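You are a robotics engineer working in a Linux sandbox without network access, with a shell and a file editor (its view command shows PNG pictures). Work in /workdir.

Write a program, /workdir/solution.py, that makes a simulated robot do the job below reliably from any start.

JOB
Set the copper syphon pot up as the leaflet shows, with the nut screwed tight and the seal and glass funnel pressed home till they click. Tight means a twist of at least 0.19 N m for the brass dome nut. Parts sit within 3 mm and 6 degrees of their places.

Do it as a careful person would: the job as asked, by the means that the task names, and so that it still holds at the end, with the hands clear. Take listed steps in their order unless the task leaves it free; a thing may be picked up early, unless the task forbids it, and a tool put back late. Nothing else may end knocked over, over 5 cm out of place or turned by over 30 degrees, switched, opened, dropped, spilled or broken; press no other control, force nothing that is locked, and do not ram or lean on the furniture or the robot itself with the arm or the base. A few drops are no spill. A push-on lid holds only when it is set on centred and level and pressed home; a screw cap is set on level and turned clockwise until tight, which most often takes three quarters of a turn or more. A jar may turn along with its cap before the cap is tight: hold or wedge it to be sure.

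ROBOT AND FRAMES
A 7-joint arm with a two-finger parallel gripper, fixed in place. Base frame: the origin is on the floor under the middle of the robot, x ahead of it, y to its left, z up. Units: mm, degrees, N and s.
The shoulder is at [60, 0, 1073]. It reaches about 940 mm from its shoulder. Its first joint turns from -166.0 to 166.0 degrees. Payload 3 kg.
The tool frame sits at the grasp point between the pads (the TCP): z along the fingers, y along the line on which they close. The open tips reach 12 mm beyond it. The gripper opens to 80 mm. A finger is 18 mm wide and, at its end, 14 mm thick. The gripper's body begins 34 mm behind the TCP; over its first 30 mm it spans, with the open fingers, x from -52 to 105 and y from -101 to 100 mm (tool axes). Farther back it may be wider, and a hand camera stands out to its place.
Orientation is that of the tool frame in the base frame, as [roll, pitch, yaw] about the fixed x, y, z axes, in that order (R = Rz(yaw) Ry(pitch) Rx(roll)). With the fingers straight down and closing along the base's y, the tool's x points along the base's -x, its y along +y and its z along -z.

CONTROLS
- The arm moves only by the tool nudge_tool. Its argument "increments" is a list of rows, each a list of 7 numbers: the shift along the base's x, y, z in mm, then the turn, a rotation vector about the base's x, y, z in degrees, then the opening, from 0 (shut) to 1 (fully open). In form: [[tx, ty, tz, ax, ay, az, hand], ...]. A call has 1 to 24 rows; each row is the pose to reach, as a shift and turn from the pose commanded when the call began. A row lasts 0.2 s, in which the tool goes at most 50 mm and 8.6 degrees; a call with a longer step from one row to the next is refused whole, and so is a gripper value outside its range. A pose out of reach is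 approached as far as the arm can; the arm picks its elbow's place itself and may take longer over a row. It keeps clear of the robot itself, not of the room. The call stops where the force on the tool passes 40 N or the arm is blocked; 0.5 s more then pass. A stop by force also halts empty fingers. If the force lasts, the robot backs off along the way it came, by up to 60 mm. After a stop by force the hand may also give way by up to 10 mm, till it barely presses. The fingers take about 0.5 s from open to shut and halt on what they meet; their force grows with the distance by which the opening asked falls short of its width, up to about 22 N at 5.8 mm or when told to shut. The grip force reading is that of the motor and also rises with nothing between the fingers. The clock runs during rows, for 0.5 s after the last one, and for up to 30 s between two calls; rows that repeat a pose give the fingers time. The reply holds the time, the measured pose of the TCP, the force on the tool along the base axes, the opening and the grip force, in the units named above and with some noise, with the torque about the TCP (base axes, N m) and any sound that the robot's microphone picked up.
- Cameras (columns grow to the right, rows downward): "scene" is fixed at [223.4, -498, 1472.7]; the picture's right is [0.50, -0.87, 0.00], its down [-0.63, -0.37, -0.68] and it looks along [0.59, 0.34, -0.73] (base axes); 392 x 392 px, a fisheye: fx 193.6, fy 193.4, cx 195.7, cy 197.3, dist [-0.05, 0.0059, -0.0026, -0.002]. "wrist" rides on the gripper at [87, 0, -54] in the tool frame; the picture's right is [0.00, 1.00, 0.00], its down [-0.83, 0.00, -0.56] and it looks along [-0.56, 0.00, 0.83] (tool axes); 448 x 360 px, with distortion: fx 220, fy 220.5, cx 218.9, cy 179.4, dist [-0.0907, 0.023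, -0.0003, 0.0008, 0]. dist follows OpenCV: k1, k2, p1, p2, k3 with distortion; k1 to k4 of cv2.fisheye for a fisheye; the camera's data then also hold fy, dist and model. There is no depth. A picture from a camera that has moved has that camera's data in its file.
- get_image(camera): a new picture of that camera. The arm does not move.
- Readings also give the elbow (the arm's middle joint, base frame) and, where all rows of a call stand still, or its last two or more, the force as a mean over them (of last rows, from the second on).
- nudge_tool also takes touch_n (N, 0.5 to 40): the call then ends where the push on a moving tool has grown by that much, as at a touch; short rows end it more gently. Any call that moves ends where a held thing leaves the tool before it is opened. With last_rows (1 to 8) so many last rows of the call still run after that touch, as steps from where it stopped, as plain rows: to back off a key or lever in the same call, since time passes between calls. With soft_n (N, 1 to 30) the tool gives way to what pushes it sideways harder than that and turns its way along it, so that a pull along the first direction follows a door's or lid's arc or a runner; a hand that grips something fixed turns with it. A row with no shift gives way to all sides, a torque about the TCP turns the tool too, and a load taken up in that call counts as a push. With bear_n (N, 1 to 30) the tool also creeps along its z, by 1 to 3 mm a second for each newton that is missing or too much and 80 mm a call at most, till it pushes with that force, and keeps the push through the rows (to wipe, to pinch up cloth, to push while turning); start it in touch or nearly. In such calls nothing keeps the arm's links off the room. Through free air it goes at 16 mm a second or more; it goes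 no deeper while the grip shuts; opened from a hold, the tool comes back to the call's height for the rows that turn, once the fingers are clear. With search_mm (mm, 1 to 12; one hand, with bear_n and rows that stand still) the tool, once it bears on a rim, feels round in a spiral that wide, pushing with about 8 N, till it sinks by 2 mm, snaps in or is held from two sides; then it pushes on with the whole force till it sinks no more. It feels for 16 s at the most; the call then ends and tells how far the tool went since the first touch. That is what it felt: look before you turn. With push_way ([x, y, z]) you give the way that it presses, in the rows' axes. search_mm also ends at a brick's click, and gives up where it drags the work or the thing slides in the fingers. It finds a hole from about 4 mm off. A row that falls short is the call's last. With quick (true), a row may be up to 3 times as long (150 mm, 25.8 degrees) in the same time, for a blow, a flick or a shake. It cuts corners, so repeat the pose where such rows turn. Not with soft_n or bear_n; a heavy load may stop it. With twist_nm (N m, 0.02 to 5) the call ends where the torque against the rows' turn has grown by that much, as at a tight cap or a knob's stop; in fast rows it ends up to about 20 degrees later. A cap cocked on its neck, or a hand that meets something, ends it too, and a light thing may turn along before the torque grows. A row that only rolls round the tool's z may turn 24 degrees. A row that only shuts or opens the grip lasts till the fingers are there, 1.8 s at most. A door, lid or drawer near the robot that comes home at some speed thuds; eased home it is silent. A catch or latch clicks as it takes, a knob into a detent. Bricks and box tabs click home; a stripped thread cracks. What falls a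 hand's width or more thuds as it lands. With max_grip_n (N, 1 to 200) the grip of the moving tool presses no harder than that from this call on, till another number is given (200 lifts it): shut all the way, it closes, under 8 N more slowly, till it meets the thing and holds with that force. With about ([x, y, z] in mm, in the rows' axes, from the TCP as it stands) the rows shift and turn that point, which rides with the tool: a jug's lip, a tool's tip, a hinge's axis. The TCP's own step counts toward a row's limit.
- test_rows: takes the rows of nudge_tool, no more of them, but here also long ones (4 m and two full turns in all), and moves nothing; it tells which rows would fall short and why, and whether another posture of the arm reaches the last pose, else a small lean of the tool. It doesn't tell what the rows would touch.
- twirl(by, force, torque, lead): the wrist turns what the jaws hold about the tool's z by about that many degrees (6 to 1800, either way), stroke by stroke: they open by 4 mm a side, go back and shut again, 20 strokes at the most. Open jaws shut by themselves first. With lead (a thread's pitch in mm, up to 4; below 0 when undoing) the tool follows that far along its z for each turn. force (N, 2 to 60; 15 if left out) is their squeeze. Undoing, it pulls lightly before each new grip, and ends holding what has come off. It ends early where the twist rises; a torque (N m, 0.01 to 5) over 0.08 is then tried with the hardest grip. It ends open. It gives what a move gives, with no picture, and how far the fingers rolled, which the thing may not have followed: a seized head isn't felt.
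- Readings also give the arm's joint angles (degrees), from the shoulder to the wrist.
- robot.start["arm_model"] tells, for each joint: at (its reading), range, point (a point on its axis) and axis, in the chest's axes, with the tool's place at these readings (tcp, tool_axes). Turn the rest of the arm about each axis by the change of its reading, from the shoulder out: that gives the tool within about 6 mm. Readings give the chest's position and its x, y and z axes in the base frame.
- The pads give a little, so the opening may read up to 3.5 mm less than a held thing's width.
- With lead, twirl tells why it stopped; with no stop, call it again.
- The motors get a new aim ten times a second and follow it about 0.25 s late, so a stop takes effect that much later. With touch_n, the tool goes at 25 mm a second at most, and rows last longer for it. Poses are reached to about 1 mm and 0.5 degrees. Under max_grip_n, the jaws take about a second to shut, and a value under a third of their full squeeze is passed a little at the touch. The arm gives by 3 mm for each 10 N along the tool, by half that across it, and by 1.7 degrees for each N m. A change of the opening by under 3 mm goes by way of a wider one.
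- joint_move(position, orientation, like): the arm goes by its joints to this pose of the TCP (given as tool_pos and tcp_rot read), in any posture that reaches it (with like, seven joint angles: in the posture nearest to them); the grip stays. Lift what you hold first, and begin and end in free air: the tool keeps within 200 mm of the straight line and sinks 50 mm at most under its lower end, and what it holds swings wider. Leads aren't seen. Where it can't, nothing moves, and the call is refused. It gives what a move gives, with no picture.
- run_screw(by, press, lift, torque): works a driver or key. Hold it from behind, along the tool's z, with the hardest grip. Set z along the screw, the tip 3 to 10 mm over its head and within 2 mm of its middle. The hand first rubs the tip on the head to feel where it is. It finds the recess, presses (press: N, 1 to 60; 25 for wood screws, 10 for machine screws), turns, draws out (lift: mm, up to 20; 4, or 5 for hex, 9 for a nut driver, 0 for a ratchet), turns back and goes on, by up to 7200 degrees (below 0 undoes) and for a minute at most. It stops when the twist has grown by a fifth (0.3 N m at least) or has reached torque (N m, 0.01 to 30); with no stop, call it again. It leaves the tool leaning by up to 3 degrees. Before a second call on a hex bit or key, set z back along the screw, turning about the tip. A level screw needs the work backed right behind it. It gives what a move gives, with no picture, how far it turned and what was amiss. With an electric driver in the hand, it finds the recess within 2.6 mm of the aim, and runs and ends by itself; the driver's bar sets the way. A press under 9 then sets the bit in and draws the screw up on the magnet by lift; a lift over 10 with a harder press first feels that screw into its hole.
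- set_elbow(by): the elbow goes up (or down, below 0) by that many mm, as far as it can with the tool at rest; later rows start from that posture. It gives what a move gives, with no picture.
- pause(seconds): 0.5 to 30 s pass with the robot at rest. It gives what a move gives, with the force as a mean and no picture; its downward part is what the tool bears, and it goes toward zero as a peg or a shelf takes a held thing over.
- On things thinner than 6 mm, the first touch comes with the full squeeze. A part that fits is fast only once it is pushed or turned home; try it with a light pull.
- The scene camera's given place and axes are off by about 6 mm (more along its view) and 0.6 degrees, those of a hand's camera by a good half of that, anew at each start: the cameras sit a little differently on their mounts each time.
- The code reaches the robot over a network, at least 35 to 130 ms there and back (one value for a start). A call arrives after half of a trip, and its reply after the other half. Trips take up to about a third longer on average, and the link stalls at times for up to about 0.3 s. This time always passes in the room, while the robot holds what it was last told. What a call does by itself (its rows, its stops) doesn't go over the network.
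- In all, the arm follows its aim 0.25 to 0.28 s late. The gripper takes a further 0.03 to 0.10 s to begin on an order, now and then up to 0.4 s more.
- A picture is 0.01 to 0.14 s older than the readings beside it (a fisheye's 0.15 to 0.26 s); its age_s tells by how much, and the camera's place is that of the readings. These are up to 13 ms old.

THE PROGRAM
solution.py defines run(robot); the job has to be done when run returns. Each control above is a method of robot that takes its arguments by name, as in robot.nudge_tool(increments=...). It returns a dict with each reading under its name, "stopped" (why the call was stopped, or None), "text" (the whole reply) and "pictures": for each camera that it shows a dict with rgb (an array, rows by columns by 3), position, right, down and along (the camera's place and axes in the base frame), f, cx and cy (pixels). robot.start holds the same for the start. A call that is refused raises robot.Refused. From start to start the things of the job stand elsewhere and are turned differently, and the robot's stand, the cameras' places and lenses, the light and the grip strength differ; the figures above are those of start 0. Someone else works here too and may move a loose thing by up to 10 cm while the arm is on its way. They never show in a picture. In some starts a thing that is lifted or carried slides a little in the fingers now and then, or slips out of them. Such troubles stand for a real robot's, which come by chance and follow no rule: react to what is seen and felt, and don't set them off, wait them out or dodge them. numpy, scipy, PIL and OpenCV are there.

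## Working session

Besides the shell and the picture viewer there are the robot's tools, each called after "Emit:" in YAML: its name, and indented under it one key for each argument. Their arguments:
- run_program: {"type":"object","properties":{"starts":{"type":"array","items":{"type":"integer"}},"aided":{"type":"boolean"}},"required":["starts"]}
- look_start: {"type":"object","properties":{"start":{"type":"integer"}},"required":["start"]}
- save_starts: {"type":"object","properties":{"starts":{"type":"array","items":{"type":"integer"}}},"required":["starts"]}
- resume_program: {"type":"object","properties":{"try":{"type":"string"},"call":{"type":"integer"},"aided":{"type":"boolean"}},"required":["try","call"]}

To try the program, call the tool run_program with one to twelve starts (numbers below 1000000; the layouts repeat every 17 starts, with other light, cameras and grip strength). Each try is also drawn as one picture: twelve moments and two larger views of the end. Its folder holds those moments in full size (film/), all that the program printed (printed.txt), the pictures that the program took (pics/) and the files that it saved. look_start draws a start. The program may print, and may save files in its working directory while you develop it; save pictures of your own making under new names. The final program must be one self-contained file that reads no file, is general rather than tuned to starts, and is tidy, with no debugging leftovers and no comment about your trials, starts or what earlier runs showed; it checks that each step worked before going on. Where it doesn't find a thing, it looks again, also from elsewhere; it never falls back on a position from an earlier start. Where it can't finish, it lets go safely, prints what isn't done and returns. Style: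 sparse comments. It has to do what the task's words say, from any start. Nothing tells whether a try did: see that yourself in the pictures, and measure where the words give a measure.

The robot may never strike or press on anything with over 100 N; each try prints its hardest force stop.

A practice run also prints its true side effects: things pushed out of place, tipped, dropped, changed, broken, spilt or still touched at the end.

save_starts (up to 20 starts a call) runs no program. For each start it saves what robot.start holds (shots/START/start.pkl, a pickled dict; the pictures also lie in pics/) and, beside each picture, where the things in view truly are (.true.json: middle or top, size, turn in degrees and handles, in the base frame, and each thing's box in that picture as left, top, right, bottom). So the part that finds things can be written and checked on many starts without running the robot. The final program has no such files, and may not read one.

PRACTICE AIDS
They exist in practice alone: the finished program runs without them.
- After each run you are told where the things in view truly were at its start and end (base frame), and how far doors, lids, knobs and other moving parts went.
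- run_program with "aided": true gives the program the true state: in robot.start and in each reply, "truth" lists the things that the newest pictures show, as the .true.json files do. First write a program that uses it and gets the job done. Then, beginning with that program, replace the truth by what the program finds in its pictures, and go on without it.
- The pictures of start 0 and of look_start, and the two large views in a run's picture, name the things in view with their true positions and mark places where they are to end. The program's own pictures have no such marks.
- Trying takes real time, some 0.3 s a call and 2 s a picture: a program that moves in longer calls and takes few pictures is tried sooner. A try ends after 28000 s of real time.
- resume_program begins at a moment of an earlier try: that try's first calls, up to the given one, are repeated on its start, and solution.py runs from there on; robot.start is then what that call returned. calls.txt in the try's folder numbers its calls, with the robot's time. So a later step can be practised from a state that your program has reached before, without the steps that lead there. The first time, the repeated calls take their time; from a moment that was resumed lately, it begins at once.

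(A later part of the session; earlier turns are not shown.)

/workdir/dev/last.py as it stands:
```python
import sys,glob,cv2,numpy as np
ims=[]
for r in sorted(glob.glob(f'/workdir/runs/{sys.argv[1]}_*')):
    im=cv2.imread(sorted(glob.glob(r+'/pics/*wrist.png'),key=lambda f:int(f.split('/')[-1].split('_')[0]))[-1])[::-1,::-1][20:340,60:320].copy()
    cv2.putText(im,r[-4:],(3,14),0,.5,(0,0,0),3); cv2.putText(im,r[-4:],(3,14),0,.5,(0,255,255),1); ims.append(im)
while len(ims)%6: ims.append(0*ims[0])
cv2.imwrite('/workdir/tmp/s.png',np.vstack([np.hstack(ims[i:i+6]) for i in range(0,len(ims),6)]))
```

Emit:
run_program:
  starts: [1045,1051,1052,1053,1054,1055,1056,1057,1058,1059,1060]

```text
start 1045: the program ran to its end; ended at 937 s after 456 calls; force stops 0; side effects: none; picture: runs/057_start1045/film.png
truly, at the start (base frame, mm): copper spirit burner middle [636.0, 381.0, 769.0], turned -43.0 degrees; white wick holder middle [406.0, 698.0, 775.0], turned -36.0 degrees; steel snuffer middle [430.0, 434.0, 761.0], turned -40.0 degrees; steel windscreen middle [690.0, 311.0, 777.0], turned -24.0 degrees; copper fork arm middle [351.0, 620.0, 754.0], turned -36.0 degrees; collared glass globe middle [479.0, 672.0, 818.0], turned -36.0 degrees; white cloth filter middle [347.0, 749.0, 803.0], turned -36.0 degrees; copper syphon lid middle [747.0, 387.0, 764.0], turned -45.0 degrees; round handled stirrer middle [470.0, 738.0, 823.0], turned -36.0 degrees; brass dome nut middle [410.0, 545.0, 761.0], turned -50.0 degrees; red rubber seal middle [483.0, 375.0, 760.0], turned -40.0 degrees; small glass funnel middle [417.0, 757.0, 877.0], turned -36.0 degrees; walnut syphon stand middle [535.0, 493.0, 854.0], turned -45.0 degrees; beech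 drying board middle [438.0, 717.0, 810.0], turned -36.0 degrees
truly, at the end (base frame, mm): copper spirit burner middle [546.0, 477.0, 782.0], turned 125.0 degrees; steel windscreen middle [546.0, 477.0, 814.0], turned 25.0 degrees; copper fork arm middle [523.0, 502.0, 944.0], turned -49.0 degrees; collared glass globe middle [545.0, 476.0, 905.0], turned -121.0 degrees; white cloth filter middle [545.0, 476.0, 1025.0], turned -63.0 degrees; copper syphon lid middle [545.0, 476.0, 1089.0], turned -35.0 degrees; round handled stirrer middle [605.0, 465.0, 838.0], turned 132.0 degrees; brass dome nut middle [495.0, 534.0, 960.0], turned -83.0 degrees; red rubber seal middle [545.0, 476.0, 960.0], turned -28.0 degrees; small glass funnel middle [545.0, 476.0, 977.0], turned -61.0 degrees; walnut syphon stand middle [534.0, 491.0, 854.0], turned -48.0 degrees
truly, parts that move: dial turns from 0 (shut) to 355 (open) degrees: 0 at the start, 0 to 0 on the way, 0 at the end
nut: it slipped out of the fingers
The syphon pot is set up.

start 1051: the program ran to its end; ended at 915 s after 450 calls; force stops 0; side effects: none; picture: runs/057_start1051/film.png
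truly, at the start (base frame, mm): copper spirit burner middle [648.0, 410.0, 769.0], turned -43.0 degrees; steel snuffer middle [475.0, 426.0, 761.0], turned -60.0 degrees; steel windscreen middle [642.0, 259.0, 777.0], turned -67.0 degrees; copper fork arm middle [332.0, 534.0, 754.0], turned -57.0 degrees; collared glass globe middle [431.0, 623.0, 818.0], turned -46.0 degrees; white cloth filter middle [314.0, 720.0, 803.0], turned -46.0 degrees; copper syphon lid middle [768.0, 354.0, 764.0], turned -27.0 degrees; brass dome nut middle [430.0, 390.0, 761.0], turned -80.0 degrees; red rubber seal middle [494.0, 349.0, 760.0], turned -47.0 degrees; small glass funnel middle [385.0, 717.0, 877.0], turned -46.0 degrees; walnut syphon stand middle [535.0, 493.0, 854.0], turned -45.0 degrees
truly, at the end (base frame, mm): copper fork arm middle [522.0, 502.0, 944.0], turned -49.0 degrees; collared glass globe middle [543.0, 478.0, 905.0], turned -91.0 degrees; white cloth filter middle [543.0, 479.0, 1025.0], turned -57.0 degrees; copper syphon lid middle [543.0, 479.0, 1089.0], turned -17.0 degrees; brass dome nut middle [493.0, 534.0, 960.0], turned -106.0 degrees; red rubber seal middle [543.0, 478.0, 960.0], turned -35.0 degrees; small glass funnel middle [543.0, 478.0, 977.0], turned -60.0 degrees; walnut syphon stand middle [533.0, 492.0, 854.0], turned -47.0 degrees
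globe: it slipped out of the fingers
The syphon pot is set up.

start 1052: the program ran to its end; ended at 818 s after 413 calls; force stops 0; side effects: none; picture: runs/057_start1052/film.png
truly, at the start (base frame, mm): copper spirit burner middle [638.0, 388.0, 769.0], turned -46.0 degrees; white wick holder middle [368.0, 718.0, 775.0], turned -30.0 degrees; steel snuffer middle [472.0, 361.0, 761.0], turned -77.0 degrees; steel windscreen middle [687.0, 272.0, 777.0], turned -16.0 degrees; copper fork arm middle [323.0, 590.0, 754.0], turned -42.0 degrees; collared glass globe middle [443.0, 700.0, 818.0], turned -30.0 degrees; white cloth filter middle [304.0, 763.0, 803.0], turned -30.0 degrees; copper syphon lid middle [758.0, 388.0, 764.0], turned -48.0 degrees; round handled stirrer middle [428.0, 765.0, 823.0], turned -30.0 degrees; brass dome nut middle [423.0, 445.0, 761.0], turned -82.0 degrees; red rubber seal middle [542.0, 314.0, 760.0], turned -55.0 degrees; small glass funnel middle [373.0, 778.0, 877.0], turned -30.0 degrees
truly, at the end (base frame, mm): copper spirit burner middle [549.0, 480.0, 782.0], turned 40.0 degrees; steel windscreen middle [548.0, 480.0, 814.0], turned 47.0 degrees; copper fork arm middle [524.0, 503.0, 944.0], turned -48.0 degrees; collared glass globe middle [546.0, 478.0, 905.0], turned -71.0 degrees; white cloth filter middle [546.0, 478.0, 1025.0], turned -59.0 degrees; copper syphon lid middle [547.0, 479.0, 1089.0], turned -60.0 degrees; round handled stirrer middle [609.0, 468.0, 838.0], turned 133.0 degrees; brass dome nut middle [495.0, 534.0, 960.0], turned -94.0 degrees; red rubber seal middle [546.0, 478.0, 960.0], turned -43.0 degrees; small glass funnel middle [546.0, 478.0, 977.0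], turned -60.0 degrees; walnut syphon stand middle [535.0, 493.0, 854.0], turned -46.0 degrees
truly, parts that move: dial turns from 0 (shut) to 355 (open) degrees: 0 at the start, 0 to 0 on the way, 0 at the end
The syphon pot is set up.

start 1053: the program ran to its end; ended at 834 s after 430 calls; force stops 0; side effects: none; picture: runs/057_start1053/film.png
truly, at the start (base frame, mm): copper spirit burner middle [630.0, 381.0, 769.0], turned -46.0 degrees; steel snuffer middle [441.0, 414.0, 761.0], turned -56.0 degrees; steel windscreen middle [687.0, 279.0, 777.0], turned -26.0 degrees; copper fork arm middle [314.0, 561.0, 754.0], turned -61.0 degrees; collared glass globe middle [384.0, 660.0, 818.0], turned -51.0 degrees; white cloth filter middle [277.0, 769.0, 803.0], turned -51.0 degrees; copper syphon lid middle [762.0, 377.0, 764.0], turned -39.0 degrees; brass dome nut middle [395.0, 465.0, 761.0], turned -73.0 degrees; red rubber seal middle [533.0, 304.0, 760.0], turned -59.0 degrees; small glass funnel middle [347.0, 758.0, 877.0], turned -51.0 degrees; walnut syphon stand middle [535.0, 493.0, 854.0], turned -45.0 degrees
truly, at the end (base frame, mm): steel windscreen middle [548.0, 481.0, 814.0], turned 38.0 degrees; copper fork arm middle [523.0, 503.0, 944.0], turned -47.0 degrees; collared glass globe middle [547.0, 477.0, 905.0], turned -72.0 degrees; white cloth filter middle [547.0, 477.0, 1025.0], turned -69.0 degrees; copper syphon lid middle [548.0, 479.0, 1089.0], turned -26.0 degrees; brass dome nut middle [494.0, 535.0, 960.0], turned -25.0 degrees; red rubber seal middle [547.0, 477.0, 960.0], turned -47.0 degrees; small glass funnel middle [547.0, 477.0, 977.0], turned -72.0 degrees; walnut syphon stand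 middle [535.0, 493.0, 854.0], turned -45.0 degrees
The syphon pot is set up.

start 1054: the program ran to its end; ended at 860 s after 348 calls; force stops 0; side effects: vac seal on the floor; picture: runs/057_start1054/film.png
truly, at the start (base frame, mm): copper spirit burner middle [637.0, 396.0, 769.0], turned -35.0 degrees; white wick holder middle [415.0, 712.0, 775.0], turned -25.0 degrees; steel snuffer middle [492.0, 338.0, 761.0], turned -68.0 degrees; steel windscreen middle [672.0, 263.0, 777.0], turned -36.0 degrees; copper fork arm middle [318.0, 610.0, 754.0], turned -32.0 degrees; collared glass globe middle [491.0, 700.0, 818.0], turned -25.0 degrees; white cloth filter middle [347.0, 750.0, 803.0], turned -25.0 degrees; copper syphon lid middle [757.0, 378.0, 764.0], turned -56.0 degrees; round handled stirrer middle [470.0, 763.0, 823.0], turned -25.0 degrees; brass dome nut middle [420.0, 578.0, 761.0], turned -54.0 degrees; red rubber seal middle [451.0, 400.0, 760.0], turned -37.0 degrees; small glass funnel middle [415.0, 771.0, 877.0], turned -25.0 degrees
truly, at the end (base frame, mm): copper spirit burner middle [548.0, 482.0, 782.0], turned 88.0 degrees; steel windscreen middle [548.0, 482.0, 814.0], turned 27.0 degrees; copper fork arm middle [523.0, 503.0, 944.0], turned -47.0 degrees; collared glass globe middle [546.0, 480.0, 905.0], turned -93.0 degrees; white cloth filter middle [347.0, 750.0, 803.0], turned -25.0 degrees; copper syphon lid middle [757.0, 378.0, 764.0], turned -56.0 degrees; round handled stirrer middle [471.0, 763.0, 823.0], turned -25.0 degrees; brass dome nut middle [494.0, 535.0, 960.0], turned -27.0 degrees; red rubber seal middle [-768.0, 694.0, 10.0], turned -44.0 degrees; small glass funnel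 middle [415.0, 772.0, 877.0], turned -25.0 degrees; walnut syphon stand middle [535.0, 494.0, 854.0], turned -45.0 degrees
seal: it slipped out of the fingers
seal: the seal is not found
seal: the seal is not found
Stopped: the seal would not go in its place. Not done: seal, funnel, filter, lid, stirrer.

start 1055: the program ran to its end; ended at 857 s after 411 calls; force stops 0; side effects: none; picture: runs/057_start1055/film.png
truly, at the start (base frame, mm): copper spirit burner middle [621.0, 378.0, 769.0], turned -47.0 degrees; white wick holder middle [367.0, 701.0, 775.0], turned -27.0 degrees; steel snuffer middle [462.0, 386.0, 761.0], turned -58.0 degrees; steel windscreen middle [676.0, 260.0, 777.0], turned -27.0 degrees; copper fork arm middle [306.0, 567.0, 754.0], turned -56.0 degrees; collared glass globe middle [443.0, 687.0, 818.0], turned -27.0 degrees; white cloth filter middle [300.0, 741.0, 803.0], turned -27.0 degrees; copper syphon lid middle [688.0, 444.0, 764.0], turned -44.0 degrees; round handled stirrer middle [423.0, 750.0, 823.0], turned -27.0 degrees; brass dome nut middle [424.0, 418.0, 761.0], turned -27.0 degrees; red rubber seal middle [505.0, 346.0, 760.0], turned -7.0 degrees; small glass funnel middle [368.0, 761.0, 877.0], turned -27.0 degrees; walnut syphon stand middle [535.0, 493.0, 854.0], turned -45.0 degrees; beech drying board middle [395.0, 725.0, 810.0], turned -27.0 degrees
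truly, at the end (base frame, mm): copper spirit burner middle [548.0, 481.0, 782.0], turned 85.0 degrees; steel windscreen middle [548.0, 481.0, 814.0], turned 36.0 degrees; copper fork arm middle [524.0, 503.0, 944.0], turned -47.0 degrees; collared glass globe middle [547.0, 480.0, 905.0], turned -71.0 degrees; white cloth filter middle [546.0, 480.0, 1025.0], turned -51.0 degrees; copper syphon lid middle [547.0, 479.0, 1089.0], turned -92.0 degrees; brass dome nut middle [494.0, 534.0, 960.0], turned -47.0 degrees; red rubber seal middle [547.0, 480.0, 960.0], turned 6.0 degrees; small glass funnel middle [547.0, 480.0, 977.0], turned -48.0 degrees; walnut syphon stand middle [535.0, 493.0, 854.0], turned -45.0 degrees
The syphon pot is set up.

start 1056: the program ran to its end; ended at 830 s after 413 calls; force stops 0; side effects: none; picture: runs/057_start1056/film.png
truly, at the start (base frame, mm): copper spirit burner middle [621.0, 385.0, 769.0], turned -47.0 degrees; white wick holder middle [360.0, 691.0, 775.0], turned -28.0 degrees; steel snuffer middle [508.0, 354.0, 761.0], turned -40.0 degrees; steel windscreen middle [648.0, 289.0, 777.0], turned -8.0 degrees; copper fork arm middle [334.0, 553.0, 754.0], turned -34.0 degrees; collared glass globe middle [436.0, 676.0, 818.0], turned -28.0 degrees; white cloth filter middle [294.0, 733.0, 803.0], turned -28.0 degrees; copper syphon lid middle [692.0, 439.0, 764.0], turned -54.0 degrees; round handled stirrer middle [418.0, 740.0, 823.0], turned -28.0 degrees; brass dome nut middle [407.0, 473.0, 761.0], turned -68.0 degrees; red rubber seal middle [567.0, 338.0, 760.0], turned -49.0 degrees; small glass funnel middle [362.0, 751.0, 877.0], turned -28.0 degrees
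truly, at the end (base frame, mm): copper spirit burner middle [548.0, 481.0, 782.0], turned 123.0 degrees; steel windscreen middle [549.0, 480.0, 814.0], turned 57.0 degrees; copper fork arm middle [524.0, 504.0, 944.0], turned -47.0 degrees; collared glass globe middle [546.0, 479.0, 905.0], turned -71.0 degrees; white cloth filter middle [546.0, 479.0, 1025.0], turned -61.0 degrees; copper syphon lid middle [546.0, 479.0, 1089.0], turned -101.0 degrees; brass dome nut middle [494.0, 535.0, 960.0], turned -90.0 degrees; red rubber seal middle [546.0, 479.0, 960.0], turned -61.0 degrees; small glass funnel middle [546.0, 479.0, 977.0], turned -47.0 degrees; walnut syphon stand middle [535.0, 494.0, 854.0], turned -45.0 degrees
The syphon pot is set up.

start 1057: the program ran to its end; ended at 848 s after 417 calls; force stops 0; side effects: none; picture: runs/057_start1057/film.png
truly, at the start (base frame, mm): copper spirit burner middle [644.0, 399.0, 769.0], turned -59.0 degrees; white wick holder middle [361.0, 715.0, 775.0], turned -32.0 degrees; steel snuffer middle [453.0, 361.0, 761.0], turned -23.0 degrees; steel windscreen middle [628.0, 264.0, 777.0], turned -45.0 degrees; copper fork arm middle [363.0, 567.0, 754.0], turned -34.0 degrees; collared glass globe middle [435.0, 694.0, 818.0], turned -32.0 degrees; white cloth filter middle [298.0, 761.0, 803.0], turned -32.0 degrees; copper syphon lid middle [765.0, 347.0, 764.0], turned -41.0 degrees; round handled stirrer middle [422.0, 759.0, 823.0], turned -32.0 degrees; brass dome nut middle [453.0, 429.0, 761.0], turned -74.0 degrees; red rubber seal middle [516.0, 313.0, 760.0], turned -29.0 degrees; small glass funnel middle [368.0, 774.0, 877.0], turned -32.0 degrees
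truly, at the end (base frame, mm): copper spirit burner middle [548.0, 481.0, 782.0], turned 123.0 degrees; steel windscreen middle [548.0, 481.0, 814.0], turned 19.0 degrees; copper fork arm middle [524.0, 504.0, 944.0], turned -47.0 degrees; collared glass globe middle [547.0, 480.0, 905.0], turned -70.0 degrees; white cloth filter middle [546.0, 480.0, 1025.0], turned -60.0 degrees; copper syphon lid middle [546.0, 481.0, 1089.0], turned -29.0 degrees; brass dome nut middle [494.0, 535.0, 960.0], turned -95.0 degrees; red rubber seal middle [547.0, 480.0, 960.0], turned -15.0 degrees; small glass funnel middle [547.0, 480.0, 977.0], turned -60.0 degrees; walnut syphon stand middle [535.0, 494.0, 854.0], turned -45.0 degrees
The syphon pot is set up.

start 1058: the program ran to its end; ended at 952 s after 406 calls; force stops 0; side effects: none; picture: runs/057_start1058/film.png
truly, at the start (base frame, mm): copper spirit burner middle [623.0, 389.0, 769.0], turned -45.0 degrees; white wick holder middle [398.0, 694.0, 775.0], turned -15.0 degrees; steel snuffer middle [423.0, 458.0, 761.0], turned -57.0 degrees; steel windscreen middle [632.0, 269.0, 777.0], turned -53.0 degrees; copper fork arm middle [338.0, 560.0, 754.0], turned -49.0 degrees; collared glass globe middle [475.0, 696.0, 818.0], turned -15.0 degrees; white cloth filter middle [324.0, 720.0, 803.0], turned -15.0 degrees; copper syphon lid middle [765.0, 356.0, 764.0], turned -55.0 degrees; round handled stirrer middle [443.0, 754.0, 823.0], turned -15.0 degrees; brass dome nut middle [454.0, 404.0, 761.0], turned -42.0 degrees; red rubber seal middle [515.0, 357.0, 760.0], turned -29.0 degrees; small glass funnel middle [386.0, 753.0, 877.0], turned -15.0 degrees; walnut syphon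 stand middle [535.0, 493.0, 854.0], turned -45.0 degrees
truly, at the end (base frame, mm): steel windscreen middle [548.0, 481.0, 814.0], turned 10.0 degrees; copper fork arm middle [523.0, 504.0, 944.0], turned -48.0 degrees; collared glass globe middle [545.0, 480.0, 905.0], turned -94.0 degrees; white cloth filter middle [545.0, 480.0, 1025.0], turned -36.0 degrees; copper syphon lid middle [546.0, 480.0, 1089.0], turned -42.0 degrees; round handled stirrer middle [608.0, 471.0, 838.0], turned 134.0 degrees; brass dome nut middle [494.0, 535.0, 960.0], turned 12.0 degrees; red rubber seal middle [546.0, 480.0, 960.0], turned -15.0 degrees; small glass funnel middle [546.0, 480.0, 977.0], turned -35.0 degrees; walnut syphon stand middle [535.0, 494.0, 854.0], turned -45.0 degrees
The syphon pot is set up.

start 1059: the program ran to its end; ended at 824 s after 390 calls; force stops 0; side effects: none; picture: runs/057_start1059/film.png
truly, at the start (base frame, mm): copper spirit burner middle [642.0, 405.0, 769.0], turned -43.0 degrees; white wick holder middle [374.0, 712.0, 775.0], turned -24.0 degrees; steel snuffer middle [518.0, 356.0, 761.0], turned -22.0 degrees; steel windscreen middle [655.0, 279.0, 777.0], turned -60.0 degrees; copper fork arm middle [300.0, 578.0, 754.0], turned -67.0 degrees; collared glass globe middle [451.0, 703.0, 818.0], turned -24.0 degrees; white cloth filter middle [305.0, 749.0, 803.0], turned -24.0 degrees; copper syphon lid middle [781.0, 361.0, 764.0], turned -26.0 degrees; round handled stirrer middle [428.0, 765.0, 823.0], turned -24.0 degrees; brass dome nut middle [403.0, 438.0, 761.0], turned -62.0 degrees; red rubber seal middle [473.0, 397.0, 760.0], turned -57.0 degrees; small glass funnel middle [372.0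, 772.0, 877.0], turned -24.0 degrees; walnut syphon stand middle [535.0, 493.0, 854.0], turned -45.0 degrees; beech drying board middle [401.0, 738.0, 810.0], turned -24.0 degrees
truly, at the end (base frame, mm): steel windscreen middle [547.0, 482.0, 814.0], turned 3.0 degrees; copper fork arm middle [524.0, 504.0, 944.0], turned -47.0 degrees; collared glass globe middle [547.0, 481.0, 905.0], turned -69.0 degrees; white cloth filter middle [546.0, 480.0, 1025.0], turned -47.0 degrees; copper syphon lid middle [546.0, 480.0, 1089.0], turned -14.0 degrees; round handled stirrer middle [608.0, 471.0, 838.0], turned 135.0 degrees; brass dome nut middle [494.0, 535.0, 960.0], turned -81.0 degrees; red rubber seal middle [547.0, 481.0, 960.0], turned -67.0 degrees; small glass funnel middle [547.0, 481.0, 977.0], turned -46.0 degrees; walnut syphon stand middle [535.0, 494.0, 854.0], turned -45.0 degrees
truly, parts that move: dial turns from 0 (shut) to 355 (open) degrees: 0 at the start, 0 to 0 on the way, 0 at the end
The syphon pot is set up.

start 1060: the program ran to its end; ended at 870 s after 447 calls; force stops 0; side effects: none; picture: runs/057_start1060/film.png
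truly, at the start (base frame, mm): copper spirit burner middle [646.0, 405.0, 769.0], turned -23.0 degrees; white wick holder middle [342.0, 703.0, 775.0], turned -47.0 degrees; steel snuffer middle [477.0, 387.0, 761.0], turned -12.0 degrees; steel windscreen middle [734.0, 279.0, 777.0], turned -54.0 degrees; copper fork arm middle [340.0, 538.0, 754.0], turned -24.0 degrees; collared glass globe middle [409.0, 664.0, 818.0], turned -47.0 degrees; white cloth filter middle [294.0, 765.0, 803.0], turned -47.0 degrees; copper syphon lid middle [772.0, 365.0, 764.0], turned -42.0 degrees; round handled stirrer middle [413.0, 731.0, 823.0], turned -47.0 degrees; brass dome nut middle [423.0, 421.0, 761.0], turned -56.0 degrees; red rubber seal middle [578.0, 317.0, 760.0], turned -60.0 degrees; small glass funnel middle [364.0, 759.0, 877.0], turned -47.0 degrees; walnut syphon stand middle [535.0, 493.0, 854.0], turned -45.0 degrees
truly, at the end (base frame, mm): copper spirit burner middle [547.0, 480.0, 782.0], turned 39.0 degrees; steel windscreen middle [547.0, 481.0, 814.0], turned 8.0 degrees; copper fork arm middle [523.0, 504.0, 944.0], turned -48.0 degrees; collared glass globe middle [545.0, 480.0, 905.0], turned -72.0 degrees; white cloth filter middle [545.0, 480.0, 1025.0], turned -68.0 degrees; copper syphon lid middle [545.0, 480.0, 1089.0], turned -29.0 degrees; brass dome nut middle [494.0, 535.0, 960.0], turned -83.0 degrees; red rubber seal middle [545.0, 480.0, 960.0], turned -59.0 degrees; small glass funnel middle [545.0, 480.0, 977.0], turned -71.0 degrees; walnut syphon stand middle [534.0, 493.0, 854.0], turned -46.0 degrees
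nut: it slipped out of the fingers
The syphon pot is set up.
```

```bash
cd /workdir && cmp solution.py runs/057_start1060/solution.py && echo "same as tried"; python3 dev/last.py 057; grep -n "open(\|pickle\|truth\|imwrite\|imread" solution.py; grep -n "print(" solution.py; grep -n "#" solution.py | grep -v "# ------" | sed 's/.*#/#/' | cut -c1-110
```

```text
same as tried
1822:                print(f"{step.name}: {trouble}")
1841:        print("The syphon pot is set up.")
1843:        print(f"Stopped: {failure}. Not done: {', '.join(step.name for step in STEPS[len(job.done):])}.")
1848:            print(f"Withdrawing: {failure}")
# The slants at which a loose part can lie, each with the greatest slant from which it settles there.
# against something else
# logarithms of red and of blue over green
# Small moves overshoot.
# across the hearth's rim
# Hand places from the stand, in axes that point away from the robot, with the hand's yaw and lean.
# shares of matching edges
# A swing ends only near the posture asked for.
# Thin rims and highlights give near false matches.
# Any straight edge looks like it.
# On its disc, it can reach over an edge.
# From near, polished metal mirrors the table.
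# It looks past what it holds.
# till the nut holds it level
# Where the board's parts are stood up again after a fall, to be gripped afresh.
# A part that leans more than the first is stood up before it is used.
# from the shoulder to the wrist
# The fingertips may meet the fork just before the collar does.
# the filter by its disc
# The next grip comes from its top.
# the nut: N m, and mm a turn
# N and mm a row: a hard touch on the funnel would lever it out of its seal
# mm; from there the funnel creeps home, as a knock would unseat the seal
# of the loose stand
# Drawn askew, it would lift the board.
# Its head slides down between the fingers.
# The jaws open in mid-turn: a hand that stops shut springs back and loosens the nut.
# It has pulled the fork arm level, and turned it within its play.
```

View /workdir/tmp/s.png

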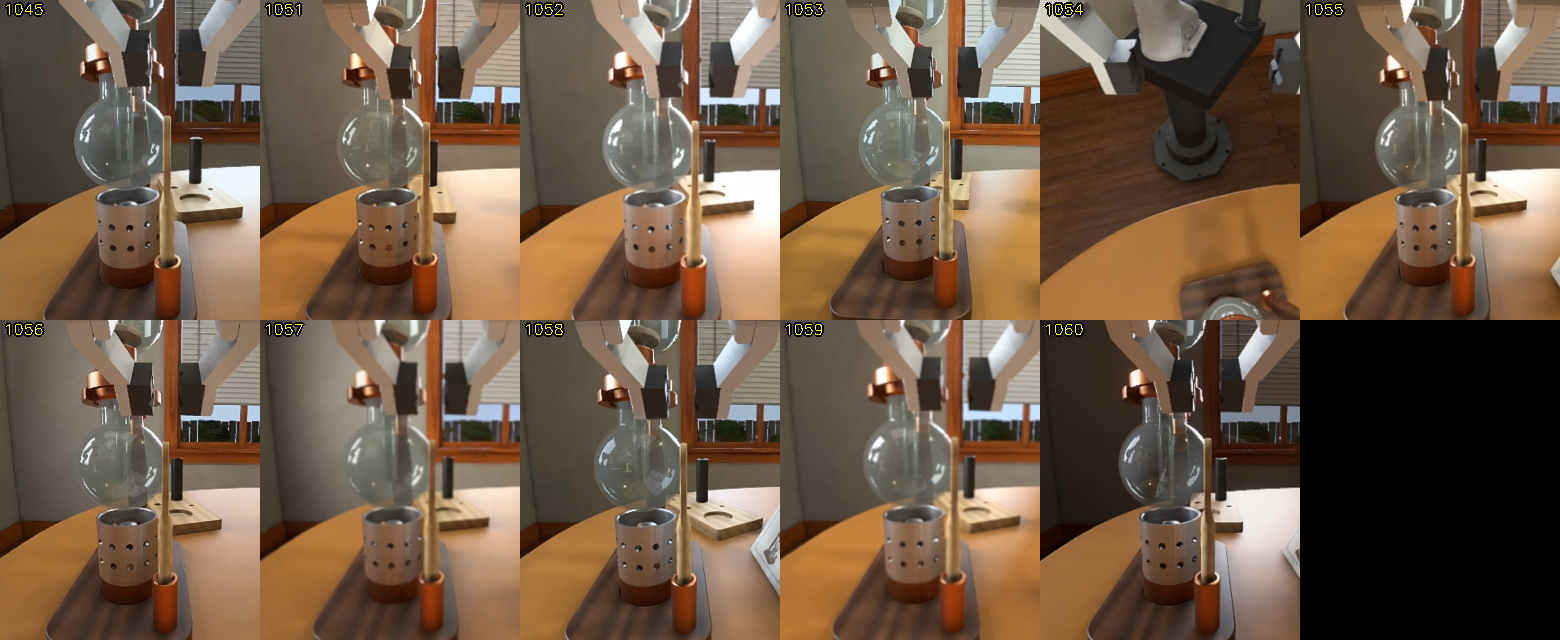

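View /workdir/runs/057_start1051/film.png

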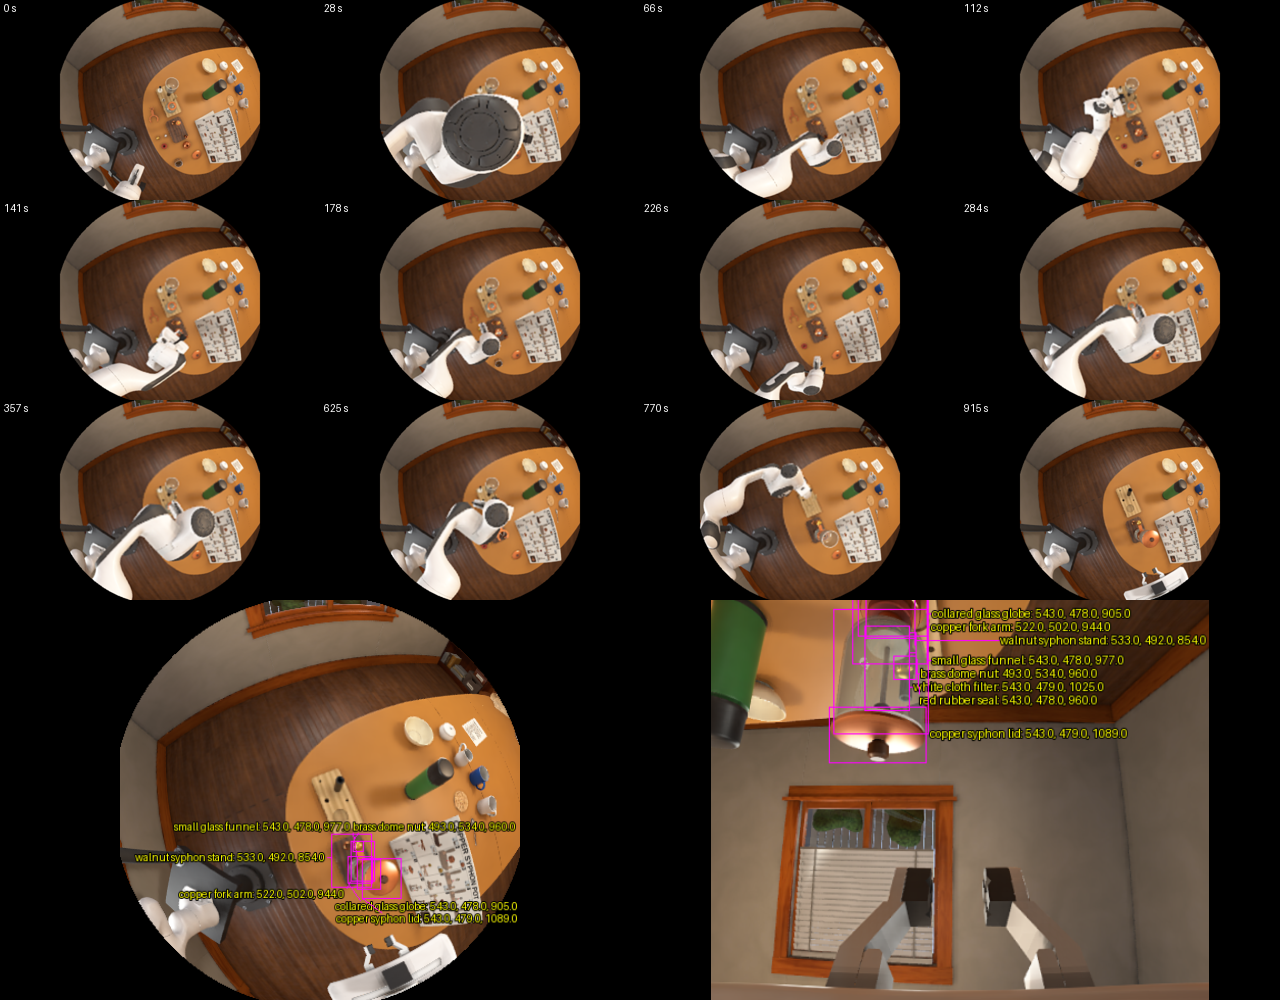

